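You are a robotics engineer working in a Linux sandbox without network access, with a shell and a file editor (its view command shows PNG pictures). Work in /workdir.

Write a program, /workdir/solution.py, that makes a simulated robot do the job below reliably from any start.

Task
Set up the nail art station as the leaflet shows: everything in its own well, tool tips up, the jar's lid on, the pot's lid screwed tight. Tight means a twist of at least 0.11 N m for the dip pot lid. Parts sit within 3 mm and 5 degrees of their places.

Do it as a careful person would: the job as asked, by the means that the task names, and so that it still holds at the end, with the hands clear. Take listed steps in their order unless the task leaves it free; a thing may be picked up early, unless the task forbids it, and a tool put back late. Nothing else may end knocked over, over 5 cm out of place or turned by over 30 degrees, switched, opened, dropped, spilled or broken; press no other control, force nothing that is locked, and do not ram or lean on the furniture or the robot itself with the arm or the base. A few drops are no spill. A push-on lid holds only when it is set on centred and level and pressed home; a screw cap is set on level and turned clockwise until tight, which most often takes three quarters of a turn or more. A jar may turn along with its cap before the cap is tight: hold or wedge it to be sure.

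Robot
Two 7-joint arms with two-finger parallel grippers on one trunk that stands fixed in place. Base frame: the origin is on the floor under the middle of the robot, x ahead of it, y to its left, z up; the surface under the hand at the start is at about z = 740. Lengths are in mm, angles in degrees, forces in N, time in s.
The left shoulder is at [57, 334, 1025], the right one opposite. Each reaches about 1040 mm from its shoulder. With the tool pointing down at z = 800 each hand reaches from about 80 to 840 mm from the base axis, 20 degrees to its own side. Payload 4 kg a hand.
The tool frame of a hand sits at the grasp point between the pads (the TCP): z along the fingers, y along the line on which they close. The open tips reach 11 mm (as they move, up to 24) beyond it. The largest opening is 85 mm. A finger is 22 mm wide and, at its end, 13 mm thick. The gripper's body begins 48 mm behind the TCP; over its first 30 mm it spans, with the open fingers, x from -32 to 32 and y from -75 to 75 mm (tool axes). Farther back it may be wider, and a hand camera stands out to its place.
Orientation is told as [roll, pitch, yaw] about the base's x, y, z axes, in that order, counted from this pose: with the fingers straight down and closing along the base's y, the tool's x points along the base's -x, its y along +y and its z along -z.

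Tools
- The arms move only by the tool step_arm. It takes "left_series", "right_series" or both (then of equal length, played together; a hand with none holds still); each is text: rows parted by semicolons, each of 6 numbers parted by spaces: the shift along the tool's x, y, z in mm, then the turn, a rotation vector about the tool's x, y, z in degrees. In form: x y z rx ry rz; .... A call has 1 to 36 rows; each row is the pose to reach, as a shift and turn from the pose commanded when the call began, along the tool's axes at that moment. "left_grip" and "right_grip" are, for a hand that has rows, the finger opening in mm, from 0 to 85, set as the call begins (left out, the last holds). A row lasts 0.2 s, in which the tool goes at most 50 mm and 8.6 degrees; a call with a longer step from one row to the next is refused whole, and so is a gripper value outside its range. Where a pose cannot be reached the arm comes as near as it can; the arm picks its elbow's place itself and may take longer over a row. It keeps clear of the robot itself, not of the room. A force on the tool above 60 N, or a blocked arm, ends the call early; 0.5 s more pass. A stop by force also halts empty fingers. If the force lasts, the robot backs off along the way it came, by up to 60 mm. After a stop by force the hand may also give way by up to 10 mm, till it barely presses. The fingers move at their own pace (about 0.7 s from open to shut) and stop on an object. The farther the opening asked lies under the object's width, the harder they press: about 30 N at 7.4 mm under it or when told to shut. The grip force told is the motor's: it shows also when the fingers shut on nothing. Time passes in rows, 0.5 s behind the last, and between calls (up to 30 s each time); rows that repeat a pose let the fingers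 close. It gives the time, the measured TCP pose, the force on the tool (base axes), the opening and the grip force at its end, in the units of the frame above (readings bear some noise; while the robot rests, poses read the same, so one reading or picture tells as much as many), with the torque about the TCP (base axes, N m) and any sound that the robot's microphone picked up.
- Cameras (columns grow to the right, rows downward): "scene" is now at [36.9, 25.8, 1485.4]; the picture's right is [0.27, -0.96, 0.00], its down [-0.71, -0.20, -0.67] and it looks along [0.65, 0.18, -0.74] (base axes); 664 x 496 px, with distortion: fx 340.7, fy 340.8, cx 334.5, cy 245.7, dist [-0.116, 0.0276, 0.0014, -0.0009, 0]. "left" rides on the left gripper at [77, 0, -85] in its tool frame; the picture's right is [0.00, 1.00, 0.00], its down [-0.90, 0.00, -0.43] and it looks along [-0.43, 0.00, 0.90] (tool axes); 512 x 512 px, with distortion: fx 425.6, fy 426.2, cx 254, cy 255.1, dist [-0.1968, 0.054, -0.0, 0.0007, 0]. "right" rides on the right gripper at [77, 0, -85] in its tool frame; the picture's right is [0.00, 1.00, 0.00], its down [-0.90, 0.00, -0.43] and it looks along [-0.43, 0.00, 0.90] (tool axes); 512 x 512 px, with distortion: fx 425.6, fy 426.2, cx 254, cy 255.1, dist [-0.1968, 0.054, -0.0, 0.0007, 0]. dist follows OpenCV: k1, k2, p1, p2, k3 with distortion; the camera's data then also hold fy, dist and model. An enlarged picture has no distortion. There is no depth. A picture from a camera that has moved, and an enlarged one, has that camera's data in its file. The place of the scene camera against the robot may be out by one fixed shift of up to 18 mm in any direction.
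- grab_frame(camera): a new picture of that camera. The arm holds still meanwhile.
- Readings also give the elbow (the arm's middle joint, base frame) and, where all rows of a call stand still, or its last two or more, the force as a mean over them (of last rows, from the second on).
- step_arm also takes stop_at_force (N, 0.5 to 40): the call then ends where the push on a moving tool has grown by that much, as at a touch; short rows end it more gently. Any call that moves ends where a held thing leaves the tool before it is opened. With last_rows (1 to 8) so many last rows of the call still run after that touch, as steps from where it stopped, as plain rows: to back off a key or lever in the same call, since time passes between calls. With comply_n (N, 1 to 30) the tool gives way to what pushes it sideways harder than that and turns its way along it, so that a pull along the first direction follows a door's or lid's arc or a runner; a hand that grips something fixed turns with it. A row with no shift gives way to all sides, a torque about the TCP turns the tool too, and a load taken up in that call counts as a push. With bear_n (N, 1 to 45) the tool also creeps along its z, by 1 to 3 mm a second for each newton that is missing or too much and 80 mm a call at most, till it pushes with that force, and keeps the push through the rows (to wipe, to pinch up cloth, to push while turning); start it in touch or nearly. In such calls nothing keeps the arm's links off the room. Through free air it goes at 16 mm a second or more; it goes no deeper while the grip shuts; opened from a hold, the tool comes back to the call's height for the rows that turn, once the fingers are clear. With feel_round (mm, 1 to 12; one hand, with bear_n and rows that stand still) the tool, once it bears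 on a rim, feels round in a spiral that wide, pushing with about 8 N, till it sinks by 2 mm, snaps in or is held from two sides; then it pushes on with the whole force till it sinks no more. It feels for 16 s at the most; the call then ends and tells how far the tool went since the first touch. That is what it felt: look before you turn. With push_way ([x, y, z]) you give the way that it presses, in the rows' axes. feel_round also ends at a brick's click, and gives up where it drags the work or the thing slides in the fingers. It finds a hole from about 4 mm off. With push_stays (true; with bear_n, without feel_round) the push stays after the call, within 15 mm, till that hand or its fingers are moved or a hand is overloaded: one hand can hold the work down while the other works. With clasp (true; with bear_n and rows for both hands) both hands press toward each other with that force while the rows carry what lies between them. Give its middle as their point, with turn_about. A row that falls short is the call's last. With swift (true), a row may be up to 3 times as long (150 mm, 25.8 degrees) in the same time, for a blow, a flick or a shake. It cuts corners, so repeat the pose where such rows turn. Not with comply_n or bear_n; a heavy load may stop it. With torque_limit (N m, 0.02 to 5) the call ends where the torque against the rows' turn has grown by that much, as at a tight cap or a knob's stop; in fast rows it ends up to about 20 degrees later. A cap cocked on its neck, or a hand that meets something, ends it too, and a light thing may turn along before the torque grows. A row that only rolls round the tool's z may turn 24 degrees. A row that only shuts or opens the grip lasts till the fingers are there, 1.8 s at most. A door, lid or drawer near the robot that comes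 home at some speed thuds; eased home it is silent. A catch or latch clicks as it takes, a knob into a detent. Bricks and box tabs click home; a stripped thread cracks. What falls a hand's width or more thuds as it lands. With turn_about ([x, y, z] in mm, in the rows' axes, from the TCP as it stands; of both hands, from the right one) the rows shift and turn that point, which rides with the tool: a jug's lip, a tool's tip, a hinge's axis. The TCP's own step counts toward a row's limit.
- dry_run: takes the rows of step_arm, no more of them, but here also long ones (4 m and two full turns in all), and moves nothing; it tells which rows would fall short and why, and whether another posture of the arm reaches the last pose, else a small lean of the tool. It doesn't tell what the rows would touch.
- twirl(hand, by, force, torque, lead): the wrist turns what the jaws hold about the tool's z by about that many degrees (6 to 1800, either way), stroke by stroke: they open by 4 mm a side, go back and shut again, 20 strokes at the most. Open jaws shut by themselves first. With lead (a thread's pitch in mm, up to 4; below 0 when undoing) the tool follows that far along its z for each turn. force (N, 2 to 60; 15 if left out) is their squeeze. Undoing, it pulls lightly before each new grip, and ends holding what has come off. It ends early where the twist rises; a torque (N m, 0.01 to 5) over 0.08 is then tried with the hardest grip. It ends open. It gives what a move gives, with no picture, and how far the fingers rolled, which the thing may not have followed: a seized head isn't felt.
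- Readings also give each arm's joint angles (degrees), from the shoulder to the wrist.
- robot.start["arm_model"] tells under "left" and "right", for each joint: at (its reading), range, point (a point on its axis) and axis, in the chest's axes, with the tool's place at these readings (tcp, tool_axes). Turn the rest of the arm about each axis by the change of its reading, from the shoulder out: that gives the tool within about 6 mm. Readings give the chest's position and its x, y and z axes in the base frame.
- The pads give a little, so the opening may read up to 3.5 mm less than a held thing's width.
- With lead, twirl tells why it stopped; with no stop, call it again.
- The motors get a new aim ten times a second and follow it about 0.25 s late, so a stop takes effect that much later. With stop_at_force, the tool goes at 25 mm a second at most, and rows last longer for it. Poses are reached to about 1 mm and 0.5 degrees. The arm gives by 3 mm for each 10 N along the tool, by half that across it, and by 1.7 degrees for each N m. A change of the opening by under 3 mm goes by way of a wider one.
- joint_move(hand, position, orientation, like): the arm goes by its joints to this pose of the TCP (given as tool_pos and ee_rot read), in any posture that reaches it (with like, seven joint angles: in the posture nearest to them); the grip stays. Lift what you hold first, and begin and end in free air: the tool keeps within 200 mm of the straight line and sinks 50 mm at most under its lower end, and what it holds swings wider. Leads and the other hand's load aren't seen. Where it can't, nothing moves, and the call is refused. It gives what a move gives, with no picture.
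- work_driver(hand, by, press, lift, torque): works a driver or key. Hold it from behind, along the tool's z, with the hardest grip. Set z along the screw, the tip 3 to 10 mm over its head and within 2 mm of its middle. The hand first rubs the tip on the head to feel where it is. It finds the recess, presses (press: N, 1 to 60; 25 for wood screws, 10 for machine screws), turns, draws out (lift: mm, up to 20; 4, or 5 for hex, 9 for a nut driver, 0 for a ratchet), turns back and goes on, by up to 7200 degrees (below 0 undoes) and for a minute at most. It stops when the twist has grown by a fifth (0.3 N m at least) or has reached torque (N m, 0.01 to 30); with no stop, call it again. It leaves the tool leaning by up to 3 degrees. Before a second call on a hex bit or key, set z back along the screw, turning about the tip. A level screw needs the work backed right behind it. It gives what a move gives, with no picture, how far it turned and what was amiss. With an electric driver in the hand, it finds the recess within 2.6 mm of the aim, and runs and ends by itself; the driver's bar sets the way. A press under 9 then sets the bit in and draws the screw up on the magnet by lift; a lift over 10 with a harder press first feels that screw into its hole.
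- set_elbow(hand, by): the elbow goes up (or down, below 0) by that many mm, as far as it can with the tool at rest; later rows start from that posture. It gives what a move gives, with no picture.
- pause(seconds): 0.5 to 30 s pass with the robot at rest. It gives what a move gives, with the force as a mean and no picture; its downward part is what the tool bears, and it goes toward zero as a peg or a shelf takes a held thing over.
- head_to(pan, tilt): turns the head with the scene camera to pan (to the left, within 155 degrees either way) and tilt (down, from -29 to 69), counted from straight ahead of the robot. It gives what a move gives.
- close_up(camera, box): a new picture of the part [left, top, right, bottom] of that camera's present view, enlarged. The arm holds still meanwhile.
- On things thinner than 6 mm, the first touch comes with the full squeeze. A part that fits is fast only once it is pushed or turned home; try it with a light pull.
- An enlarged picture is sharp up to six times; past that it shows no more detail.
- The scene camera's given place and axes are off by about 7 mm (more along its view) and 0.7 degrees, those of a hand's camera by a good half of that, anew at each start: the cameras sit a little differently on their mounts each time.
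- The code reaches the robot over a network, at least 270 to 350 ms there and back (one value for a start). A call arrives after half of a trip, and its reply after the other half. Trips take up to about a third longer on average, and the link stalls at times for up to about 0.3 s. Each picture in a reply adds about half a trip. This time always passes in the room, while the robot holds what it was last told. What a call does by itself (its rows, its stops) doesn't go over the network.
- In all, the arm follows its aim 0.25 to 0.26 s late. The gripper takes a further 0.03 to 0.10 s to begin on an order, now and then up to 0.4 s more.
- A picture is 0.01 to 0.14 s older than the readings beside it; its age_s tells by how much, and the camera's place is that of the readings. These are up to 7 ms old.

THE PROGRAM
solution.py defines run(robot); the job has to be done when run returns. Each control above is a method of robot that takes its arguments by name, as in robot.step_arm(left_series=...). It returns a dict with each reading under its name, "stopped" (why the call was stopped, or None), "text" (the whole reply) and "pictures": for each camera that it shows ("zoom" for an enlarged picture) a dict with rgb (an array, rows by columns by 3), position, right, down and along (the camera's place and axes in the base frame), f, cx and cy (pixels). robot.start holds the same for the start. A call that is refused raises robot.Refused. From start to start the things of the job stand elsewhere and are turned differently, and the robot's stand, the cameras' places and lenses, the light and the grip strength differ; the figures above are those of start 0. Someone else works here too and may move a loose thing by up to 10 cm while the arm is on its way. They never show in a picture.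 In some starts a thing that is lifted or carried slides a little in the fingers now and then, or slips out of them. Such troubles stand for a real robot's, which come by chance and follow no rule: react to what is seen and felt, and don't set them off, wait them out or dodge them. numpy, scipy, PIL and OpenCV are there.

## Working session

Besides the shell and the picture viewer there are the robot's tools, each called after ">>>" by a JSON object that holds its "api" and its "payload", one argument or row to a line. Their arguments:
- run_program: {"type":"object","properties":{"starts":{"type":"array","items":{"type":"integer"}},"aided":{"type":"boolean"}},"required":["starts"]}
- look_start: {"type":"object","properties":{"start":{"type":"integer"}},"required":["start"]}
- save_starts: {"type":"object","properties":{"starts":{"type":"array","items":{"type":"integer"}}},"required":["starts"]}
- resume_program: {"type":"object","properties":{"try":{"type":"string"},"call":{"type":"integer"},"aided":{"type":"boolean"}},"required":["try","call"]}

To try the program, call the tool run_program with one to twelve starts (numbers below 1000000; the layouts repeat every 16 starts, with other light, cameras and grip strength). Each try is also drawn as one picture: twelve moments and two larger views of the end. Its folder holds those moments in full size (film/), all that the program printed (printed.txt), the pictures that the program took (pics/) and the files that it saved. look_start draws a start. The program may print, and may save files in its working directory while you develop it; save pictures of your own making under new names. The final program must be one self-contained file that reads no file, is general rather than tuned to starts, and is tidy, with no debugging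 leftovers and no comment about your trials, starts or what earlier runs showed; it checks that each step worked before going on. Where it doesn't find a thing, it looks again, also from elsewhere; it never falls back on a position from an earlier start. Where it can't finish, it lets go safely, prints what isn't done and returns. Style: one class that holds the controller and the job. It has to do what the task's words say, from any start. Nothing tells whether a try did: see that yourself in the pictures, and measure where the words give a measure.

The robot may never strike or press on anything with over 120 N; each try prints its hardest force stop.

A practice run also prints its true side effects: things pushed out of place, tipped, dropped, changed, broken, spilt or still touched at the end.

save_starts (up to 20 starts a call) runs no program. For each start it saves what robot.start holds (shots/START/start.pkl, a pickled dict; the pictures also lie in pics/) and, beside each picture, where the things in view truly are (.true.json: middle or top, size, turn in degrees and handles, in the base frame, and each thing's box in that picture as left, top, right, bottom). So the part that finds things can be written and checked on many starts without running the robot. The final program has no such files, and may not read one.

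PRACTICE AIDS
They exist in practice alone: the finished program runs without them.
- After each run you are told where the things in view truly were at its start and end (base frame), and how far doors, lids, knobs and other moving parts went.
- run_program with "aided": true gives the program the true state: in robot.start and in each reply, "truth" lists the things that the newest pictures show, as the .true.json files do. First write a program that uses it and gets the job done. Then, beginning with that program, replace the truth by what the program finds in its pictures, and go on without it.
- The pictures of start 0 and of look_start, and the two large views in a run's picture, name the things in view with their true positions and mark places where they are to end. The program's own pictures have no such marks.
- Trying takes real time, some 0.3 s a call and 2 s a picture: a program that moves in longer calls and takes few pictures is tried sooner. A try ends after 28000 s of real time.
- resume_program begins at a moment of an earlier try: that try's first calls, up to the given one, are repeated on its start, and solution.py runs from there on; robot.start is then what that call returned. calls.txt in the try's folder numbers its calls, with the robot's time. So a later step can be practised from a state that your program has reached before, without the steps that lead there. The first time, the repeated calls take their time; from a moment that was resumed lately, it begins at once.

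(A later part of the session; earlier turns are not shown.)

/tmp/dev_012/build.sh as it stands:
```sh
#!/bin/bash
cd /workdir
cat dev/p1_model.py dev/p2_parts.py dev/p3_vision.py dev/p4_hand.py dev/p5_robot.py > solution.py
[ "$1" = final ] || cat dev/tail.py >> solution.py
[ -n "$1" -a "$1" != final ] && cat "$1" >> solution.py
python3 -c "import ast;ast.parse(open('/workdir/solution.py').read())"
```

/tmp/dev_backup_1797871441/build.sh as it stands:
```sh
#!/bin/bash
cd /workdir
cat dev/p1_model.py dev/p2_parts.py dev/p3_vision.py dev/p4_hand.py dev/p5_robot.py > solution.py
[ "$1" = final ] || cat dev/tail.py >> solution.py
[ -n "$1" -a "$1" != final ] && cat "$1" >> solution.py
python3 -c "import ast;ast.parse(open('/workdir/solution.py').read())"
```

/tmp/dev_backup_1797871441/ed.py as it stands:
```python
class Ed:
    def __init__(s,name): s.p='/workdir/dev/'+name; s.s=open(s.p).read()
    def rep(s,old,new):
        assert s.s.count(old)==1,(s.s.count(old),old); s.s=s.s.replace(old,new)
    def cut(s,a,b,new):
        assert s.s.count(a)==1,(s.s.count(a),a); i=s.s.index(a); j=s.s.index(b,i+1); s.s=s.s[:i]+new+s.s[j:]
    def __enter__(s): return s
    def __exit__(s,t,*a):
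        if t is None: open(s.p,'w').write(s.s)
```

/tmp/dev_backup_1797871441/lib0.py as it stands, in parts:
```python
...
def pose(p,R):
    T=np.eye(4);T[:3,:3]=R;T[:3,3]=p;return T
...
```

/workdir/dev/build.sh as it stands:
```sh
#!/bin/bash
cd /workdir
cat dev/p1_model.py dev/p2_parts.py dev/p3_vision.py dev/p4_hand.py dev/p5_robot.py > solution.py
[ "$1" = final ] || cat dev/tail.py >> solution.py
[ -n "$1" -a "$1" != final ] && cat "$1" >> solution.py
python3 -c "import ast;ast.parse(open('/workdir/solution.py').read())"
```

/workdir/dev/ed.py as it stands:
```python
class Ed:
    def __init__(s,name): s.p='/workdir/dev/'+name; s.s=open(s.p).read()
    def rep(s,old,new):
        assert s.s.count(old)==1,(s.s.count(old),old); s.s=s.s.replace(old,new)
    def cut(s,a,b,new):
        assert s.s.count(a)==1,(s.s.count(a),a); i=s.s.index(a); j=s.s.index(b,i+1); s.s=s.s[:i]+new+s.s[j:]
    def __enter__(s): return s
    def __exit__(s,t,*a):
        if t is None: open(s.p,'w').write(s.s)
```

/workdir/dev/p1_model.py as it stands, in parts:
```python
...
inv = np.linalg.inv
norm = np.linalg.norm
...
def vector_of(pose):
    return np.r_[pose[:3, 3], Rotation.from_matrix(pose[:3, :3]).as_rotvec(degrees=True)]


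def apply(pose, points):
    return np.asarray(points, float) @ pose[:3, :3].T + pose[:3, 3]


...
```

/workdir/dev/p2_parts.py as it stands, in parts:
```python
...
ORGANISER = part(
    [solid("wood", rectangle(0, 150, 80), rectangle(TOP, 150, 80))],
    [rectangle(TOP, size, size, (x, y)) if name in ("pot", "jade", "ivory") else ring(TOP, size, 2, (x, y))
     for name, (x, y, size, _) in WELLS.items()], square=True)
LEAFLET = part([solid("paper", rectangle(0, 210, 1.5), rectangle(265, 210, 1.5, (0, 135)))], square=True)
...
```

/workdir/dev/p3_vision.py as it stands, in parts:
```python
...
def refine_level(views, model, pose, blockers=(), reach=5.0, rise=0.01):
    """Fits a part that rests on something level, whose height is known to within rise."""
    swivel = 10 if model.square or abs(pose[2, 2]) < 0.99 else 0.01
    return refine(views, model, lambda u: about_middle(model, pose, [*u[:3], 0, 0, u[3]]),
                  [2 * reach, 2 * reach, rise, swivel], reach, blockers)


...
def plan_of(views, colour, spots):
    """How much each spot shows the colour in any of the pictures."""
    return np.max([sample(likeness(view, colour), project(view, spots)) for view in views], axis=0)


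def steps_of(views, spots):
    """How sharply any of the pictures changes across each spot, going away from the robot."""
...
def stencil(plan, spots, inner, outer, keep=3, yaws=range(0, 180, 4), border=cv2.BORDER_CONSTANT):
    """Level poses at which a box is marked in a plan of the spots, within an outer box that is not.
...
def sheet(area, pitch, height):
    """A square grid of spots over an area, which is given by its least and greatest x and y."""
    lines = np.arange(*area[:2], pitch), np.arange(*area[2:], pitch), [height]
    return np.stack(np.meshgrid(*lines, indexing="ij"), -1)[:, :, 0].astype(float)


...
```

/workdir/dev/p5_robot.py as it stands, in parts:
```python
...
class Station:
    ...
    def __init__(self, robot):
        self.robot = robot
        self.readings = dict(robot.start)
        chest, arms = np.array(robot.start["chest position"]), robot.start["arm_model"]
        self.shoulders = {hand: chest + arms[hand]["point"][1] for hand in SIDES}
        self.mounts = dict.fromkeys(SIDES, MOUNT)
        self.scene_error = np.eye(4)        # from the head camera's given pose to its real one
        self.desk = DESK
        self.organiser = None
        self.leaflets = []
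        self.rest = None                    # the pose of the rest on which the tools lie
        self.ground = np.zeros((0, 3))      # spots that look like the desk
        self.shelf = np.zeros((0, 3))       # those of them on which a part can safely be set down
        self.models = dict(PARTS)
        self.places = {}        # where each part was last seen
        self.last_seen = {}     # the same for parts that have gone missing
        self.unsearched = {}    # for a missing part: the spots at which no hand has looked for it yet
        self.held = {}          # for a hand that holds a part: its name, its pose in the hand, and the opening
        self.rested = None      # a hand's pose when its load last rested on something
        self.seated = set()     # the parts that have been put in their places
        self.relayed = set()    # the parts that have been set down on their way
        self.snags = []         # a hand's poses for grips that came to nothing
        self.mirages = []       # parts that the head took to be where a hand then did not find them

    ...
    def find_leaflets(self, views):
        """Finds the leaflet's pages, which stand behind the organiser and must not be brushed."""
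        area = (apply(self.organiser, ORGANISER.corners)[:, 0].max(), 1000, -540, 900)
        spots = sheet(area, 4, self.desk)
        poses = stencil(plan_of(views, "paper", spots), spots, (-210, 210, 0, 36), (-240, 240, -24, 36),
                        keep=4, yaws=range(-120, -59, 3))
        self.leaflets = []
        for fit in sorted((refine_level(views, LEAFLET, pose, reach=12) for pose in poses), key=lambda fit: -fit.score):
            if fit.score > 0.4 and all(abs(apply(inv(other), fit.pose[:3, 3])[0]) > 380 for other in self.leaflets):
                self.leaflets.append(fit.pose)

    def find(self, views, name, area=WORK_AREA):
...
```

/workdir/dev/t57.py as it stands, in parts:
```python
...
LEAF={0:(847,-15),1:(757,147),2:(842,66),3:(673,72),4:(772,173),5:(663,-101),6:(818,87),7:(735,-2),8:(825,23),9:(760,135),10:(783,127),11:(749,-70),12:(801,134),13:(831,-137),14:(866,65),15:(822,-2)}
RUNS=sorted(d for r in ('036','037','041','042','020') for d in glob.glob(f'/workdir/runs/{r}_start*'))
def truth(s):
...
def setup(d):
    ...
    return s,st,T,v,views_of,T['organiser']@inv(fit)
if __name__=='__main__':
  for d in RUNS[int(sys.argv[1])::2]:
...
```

```bash
cd /workdir/dev; python3 - <<'E'
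from ed import Ed
with Ed('p5_robot.py') as e:
    e.rep('''        spots = sheet(area, 4, self.desk)
        poses = stencil(plan_of(views, "paper", spots), spots, (-210, 210, 0, 36), (-240, 240, -24, 36),
                        keep=4, yaws=range(-120, -59, 3))
        self.leaflets = []
        for fit in sorted((refine_level(views, LEAFLET, pose, reach=12) for pose in poses), key=lambda fit: -fit.score):
            if fit.score > 0.4 and all(abs(apply(inv(other), fit.pose[:3, 3])[0]) > 380 for other in self.leaflets):
                self.leaflets.append(fit.pose)
''','''        spots, yaws = sheet(area, 4, self.desk), range(-120, -59)
        poses = [*stencil(plan_of(views, "paper", spots), spots, (-210, 210, 0, 36), (-240, 240, -24, 36), 4, yaws),
                 *stencil(steps_of(views, spots), spots, (-210, 210, -4, 4), (-250, 250, -4, 4), 6, yaws)]
        fits = sorted((refine_level(views, LEAFLET, pose, reach=12) for pose in poses), key=lambda fit: -fit.score)
        sharp = [fit for fit in fits if fit.support > 0.8]      # in shadow a page loses its colour, but not its edges
        self.leaflets = []
        for fit in sorted(sharp, key=lambda fit: fit.pose[0, 3] // 50) + [fit for fit in fits if fit.score > 0.4]:
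            if all(abs(apply(inv(other), fit.pose[:3, 3])[0]) > 380 for other in self.leaflets):
                self.leaflets.append(fit.pose)
''')
E
./build.sh final
cat > t63.py <<'E'
import sys
exec(open('t57.py').read().split("if __name__")[0])
LEAF[10]=(792,88)
RUNS=sorted(d for r in sys.argv[2].split(',') for d in glob.glob(f'/workdir/runs/{r}_start*'))
for d in RUNS[int(sys.argv[1])::2]:
  try:
    s,st,T,v,views_of,err=setup(d); t=time.time()
    st.find_leaflets(v); first=[err@p for p in st.leaflets]
    st.organiser=T['organiser']
    for w in v: w.pose=err@w.pose
    st.find_leaflets(v)
    ok=[any(norm(p[:2,3]-LEAF[s%16])<lim for p in L) for L,lim in ((first,40),(st.leaflets,8))]
    print(d[14:].replace('_start','/'),s%16,'' if all(ok) else 'MISS %s'%ok,*['%s%d,%d'%('*'*int(norm(p[:2,3]-LEAF[s%16])<8),*p[:2,3]) for p in st.leaflets],flush=True)
  except Exception as e: print(d,'ERR',repr(e))
E
ls -d ../runs/* | sed 's/_start.*//' | sort | uniq -c | awk '{printf "%s:%s ",substr($2,9),$1}'; time (python3 t63.py 0 046,043,042,041,037,036,020 > /tmp/o0.txt 2>&1 &  python3 t63.py 1 046,043,042,041,037,036,020 > /tmp/o1.txt 2>&1; wait); sort /tmp/o0.txt /tmp/o1.txt
```

```text
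002:1 003:1 004:1 005:1 006:1 007:1 008:4 009:1 010:1 011:4 012:8 013:8 014:8 015:8 016:8 017:8 018:12 019:12 020:12 021:1 022:8 023:6 024:12 036:12 037:8 038:4 039:4 040:2 041:12 042:12 043:12 044:4 045:8 046:12 020/100 4  *771,172 989,540
020/101 5  *662,-100 947,431
020/102 6  *817,86
020/104 8  *824,23 832,749
020/91 11 MISS [True, False] 835,653 750,-88
020/93 13  *830,-136 888,653
020/94 14  *866,65 936,704
020/95 15  *822,-2 837,699
020/96 0  *846,-14 879,717
020/97 1  *756,147 995,-275
020/98 2  *841,66 887,746
020/99 3  *672,71 735,696
036/199 7  *734,-2
036/409 9  *760,135 994,-318
036/416 0  *847,-13 883,737
036/420 4  *771,172
036/432 0  *848,-15
036/438 6  *818,87
036/489 9  *761,135 995,-318
036/496 0  *846,-14 875,761
036/512 0  *846,-15 879,775
036/555 11  *749,-70 835,651
036/589 13  *830,-136 887,650
036/598 6  *817,87 837,740
037/199 7  *734,-2
037/446 14  *864,65 935,788
037/470 6  *816,87 835,800
037/484 4  *771,172
037/488 8  *824,23 835,748
037/491 11  *750,-70 834,651
037/561 1  *756,147
037/582 6  *817,86 836,773
041/103 7  *735,-1 990,431
041/105 9  *760,134 791,737
041/106 10  *792,89 839,690
041/107 11  *749,-70 835,654
041/108 12  *800,134 835,713
041/109 13  *832,-137 888,653
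041/110 14  *866,65
041/111 15  *822,-1 838,700
041/112 0  *845,-15 875,797
041/113 1  *756,148 995,-275
041/114 2  *842,67 888,692
041/120 8  *826,24
042/115 3  *672,71 734,696 944,-375
042/116 4  *771,172 998,-263
042/117 5  *663,-100 948,432
042/118 6  *816,87
042/119 7  *734,-1 990,430
042/121 9  *760,135 993,-319
042/122 10  *791,89 838,724
042/123 11  *748,-70 832,771
042/124 12  *801,134 836,764
042/125 13  *829,-136 884,650
042/126 14  *866,65 936,721
042/136 8  *826,23 838,690
043/127 15  *823,-2 839,700
043/128 0  *846,-14 877,798
043/129 1  *756,147 994,-274 785,725
043/130 2  *841,67 886,875
043/131 3  *674,71 735,697 946,-421
043/132 4  *773,172
043/133 5  *662,-100 944,369
043/134 6  *817,87
043/135 7  *735,-1 992,437
043/137 9  *762,134 993,-318 791,758
043/138 10  *791,88 837,689
043/152 8  *824,23 835,690
046/139 11  *748,-70 964,698
046/140 12  *803,133
046/141 13  *829,-136 886,649
046/142 14  *866,65 935,782
046/143 15  *823,-1 839,702
046/144 0  *846,-14 880,726
046/145 1  *757,147 785,749 997,-274
046/146 2  *843,66 890,752
046/147 3  *673,71 736,699 944,-412
046/148 4  *771,172
046/149 5 MISS [False, True] *662,-100 947,427
046/168 8  *824,23 965,806
real	3m8.164s
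user	5m57.384s
sys	0m1.721s
```

```bash
cd /workdir/dev; cat > t64.py <<'E'
import sys
exec(open('t57.py').read().split("if __name__")[0])
LEAF[10]=(792,88)
for n in sys.argv[1:]:
    d='/workdir/runs/'+n.replace('/','_start')
    s,st,T,v,views_of,err=setup(d); t=time.time()
    print(n,np.round(vector_of(err),1))
    for phase in (0,1):
        if phase:
            st.organiser=T['organiser']
            for w in v: w.pose=err@w.pose
        area = (apply(st.organiser, ORGANISER.corners)[:, 0].max(), 1000, -540, 900)
        spots, yaws = sheet(area, 4, st.desk), range(-120, -59)
        poses = [*stencil(plan_of(v, "paper", spots), spots, (-210, 210, 0, 36), (-240, 240, -24, 36), 4, yaws),
                 *stencil(steps_of(v, spots), spots, (-210, 210, -4, 4), (-250, 250, -4, 4), 6, yaws)]
        for f_ in (lambda p:refine_level(v,LEAFLET,p,reach=12),lambda p:refine_level(v,LEAFLET,p,reach=12,rise=10),lambda p:refine_level(v,LEAFLET,refine_level(v,LEAFLET,p,reach=25,rise=10).pose,reach=8,rise=5)):
            fits=[f_(p) for p in poses]
            print('  ',phase,*['%d,%d,%d:%.2f/%.2f'%(*f.pose[:3,3],f.score,f.support) for f in fits if f.support>0.5])
E
(python3 t64.py 046/149 020/91 046/139 > /tmp/o0.txt 2>&1 &  python3 t64.py 043/133 046/141 046/147 > /tmp/o1.txt 2>&1; wait); cat /tmp/o0.txt /tmp/o1.txt
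```

```text
046/149 [-18.1  -1.4  -2.9  -0.2   0.4   0.2]
   0 975,337,739:0.47/0.76 681,-107,739:0.24/0.64 976,366,740:0.51/0.85 977,524,740:0.23/0.72
   0 977,338,739:0.48/0.77 692,-113,728:0.30/0.76 975,366,740:0.51/0.85 971,520,744:0.23/0.71
   0 977,338,738:0.48/0.77 953,99,740:0.32/0.53 674,-104,748:0.44/0.90 975,366,740:0.51/0.85 970,516,745:0.23/0.72
   1 947,340,739:0.47/0.76 948,502,740:0.27/0.73 928,106,739:0.34/0.53 662,-100,740:0.43/0.87 947,427,739:0.40/0.85
   1 949,340,738:0.47/0.76 951,504,737:0.27/0.74 929,106,739:0.34/0.52 662,-100,740:0.44/0.87 949,428,738:0.40/0.85
   1 948,340,739:0.47/0.76 948,493,739:0.29/0.75 928,105,739:0.32/0.54 662,-100,740:0.44/0.87 946,426,741:0.40/0.85
020/91 [-8.5  1.5 -2.8 -0.1  0.2  1.2]
   0 759,-100,739:0.47/0.63 863,637,740:0.81/0.83 865,796,739:0.44/0.56 759,-132,739:0.41/0.53 863,687,739:0.54/0.59
   0 754,-101,745:0.48/0.63 854,630,748:0.89/0.92 867,797,738:0.44/0.56 762,-132,736:0.41/0.53 854,679,748:0.54/0.58
   0 753,-89,746:0.74/0.97 853,630,748:0.88/0.92 866,796,739:0.43/0.55 760,-133,739:0.41/0.53 847,668,754:0.56/0.62
   1 750,-88,740:0.45/0.57 835,653,740:0.88/0.91 751,-105,740:0.40/0.52 835,571,740:0.49/0.52
   1 749,-88,741:0.45/0.57 835,653,740:0.88/0.91 747,-106,743:0.40/0.52 834,570,740:0.49/0.52
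   1 748,-70,741:0.74/0.96 834,653,740:0.88/0.91 749,-88,741:0.46/0.58 838,590,737:0.52/0.54
046/139 [  9.5  -3.7 -10.1  -0.1  -0.4   0.4]
   0 748,-73,740:0.86/0.87 744,87,740:0.45/0.53 838,556,739:0.27/0.57 839,729,739:0.33/0.56
   0 743,-73,744:0.93/0.93 739,88,744:0.44/0.52 849,560,730:0.29/0.59 828,715,749:0.33/0.55
   0 743,-73,744:0.93/0.93 731,89,753:0.44/0.53 839,556,739:0.28/0.58 829,713,749:0.33/0.54
   1 748,-70,740:0.94/0.94 743,90,739:0.44/0.53 964,698,739:0.56/0.59 832,692,740:0.33/0.57
   1 747,-70,740:0.94/0.94 739,87,743:0.45/0.54 965,699,738:0.56/0.59 834,694,737:0.33/0.57
   1 747,-70,740:0.94/0.94 733,84,750:0.46/0.50 966,700,738:0.56/0.59 783,-77,745:0.37/0.54 843,699,729:0.34/0.58 847,536,727:0.27/0.55
043/133 [ 0.5 -2.4 -6.  -0.2  0.2 -0.2]
   0 666,-97,740:0.58/0.85 952,374,739:0.00/0.84
   0 661,-98,745:0.64/0.89 953,374,739:0.00/0.84
   0 662,-116,747:0.37/0.52 661,-98,745:0.64/0.88 953,375,738:0.00/0.85
   1 664,-115,740:0.37/0.52 662,-100,739:0.63/0.88 944,369,740:0.00/0.85
   1 665,-115,738:0.37/0.51 663,-100,738:0.63/0.87 944,369,739:0.00/0.85
   1 680,-109,719:0.54/0.75 663,-100,738:0.63/0.87 945,369,739:0.00/0.85
046/141 [ 3.  11.7 -3.5  0.3 -0.4 -0. ]
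   0 829,-143,740:0.87/0.84 880,638,739:0.81/0.82 808,15,740:0.48/0.57 880,638,740:0.81/0.82 829,-143,740:0.87/0.84
   0 828,-143,740:0.88/0.84 893,645,728:0.92/0.91 809,15,739:0.48/0.57 893,645,728:0.92/0.91 828,-143,740:0.88/0.84
   0 828,-143,740:0.88/0.84 894,646,727:0.92/0.91 810,15,738:0.48/0.57 894,646,727:0.92/0.91 828,-143,740:0.88/0.84 805,16,742:0.48/0.57
   1 829,-136,740:0.87/0.85 886,649,739:0.92/0.92 808,22,740:0.48/0.57 886,649,739:0.92/0.92 829,-136,740:0.87/0.85
   1 826,-136,742:0.89/0.86 888,650,738:0.93/0.93 803,23,745:0.48/0.58 888,650,738:0.93/0.93 826,-136,742:0.89/0.86
   1 826,-136,742:0.89/0.87 888,650,738:0.93/0.93 808,22,740:0.48/0.57 888,650,737:0.93/0.93 826,-136,742:0.89/0.87
046/147 [-25.2   2.9  -5.9  -0.2   0.7  -0.1]
   0 702,74,739:0.76/0.82 768,705,739:0.75/0.78 702,64,739:0.82/0.87 985,380,739:0.40/0.64 982,-340,739:0.50/0.58 986,560,739:0.46/0.75
   0 706,74,736:0.78/0.87 778,712,730:0.75/0.77 690,67,754:0.96/0.98 989,382,737:0.39/0.63 982,-340,739:0.50/0.58 993,563,734:0.48/0.78
   0 689,67,754:0.96/0.98 776,711,732:0.75/0.75 683,247,768:0.41/0.56 776,712,731:0.75/0.76 689,67,754:0.96/0.98 973,372,749:0.41/0.64 981,-339,740:0.51/0.59 993,563,733:0.47/0.78
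   1 673,71,739:0.95/0.95 736,699,740:0.74/0.76 944,-412,739:0.59/0.63 673,71,739:0.95/0.95 736,698,740:0.72/0.74 945,368,739:0.39/0.63 944,-357,739:0.53/0.60 945,539,740:0.45/0.68
   1 675,71,738:0.95/0.96 741,702,734:0.72/0.75 944,-413,739:0.59/0.64 675,71,738:0.95/0.96 748,706,727:0.73/0.77 958,375,730:0.41/0.64 944,-357,739:0.53/0.60 943,538,741:0.45/0.67
   1 675,71,738:0.95/0.96 742,702,734:0.71/0.74 944,-412,739:0.59/0.64 675,71,738:0.95/0.96 744,704,731:0.72/0.75 958,376,729:0.41/0.64 943,-375,740:0.54/0.60 943,537,742:0.45/0.66
```

```bash
cd /workdir/dev; python3 - <<'E'
from ed import Ed
with Ed('p5_robot.py') as e:
    e.rep('''        fits = sorted((refine_level(views, LEAFLET, pose, reach=12) for pose in poses), key=lambda fit: -fit.score)
''','''        poses = [refine_level(views, LEAFLET, pose, reach=25, rise=10).pose for pose in poses]
        fits = [refine_level(views, LEAFLET, pose, reach=8, rise=5) for pose in poses]
        fits.sort(key=lambda fit: -fit.score)
''')
E
./build.sh final; time (python3 t63.py 0 046,043,042,041,037,036,020,045,024 > /tmp/o0.txt 2>&1 &  python3 t63.py 1 046,043,042,041,037,036,020,045,024 > /tmp/o1.txt 2>&1; wait); cat /tmp/o0.txt /tmp/o1.txt | wc -l;  sort /tmp/o0.txt /tmp/o1.txt | grep "MISS\|ERR"; cat /tmp/o0.txt /tmp/o1.txt | tr ' ' '\n' | grep -v '^\*' | grep , | awk -F, '$1<920 && $2<560'
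```

```text
100
real	6m18.090s
user	11m51.403s
sys	0m2.805s
```

```bash
cd /workdir/dev; ./build.sh final; python3 lint.py; cp ../solution.py final_047.py
```

```text
unused def __init__
no doc: ['evidence', '__init__', 'clear_height']
long: [] 1976
```

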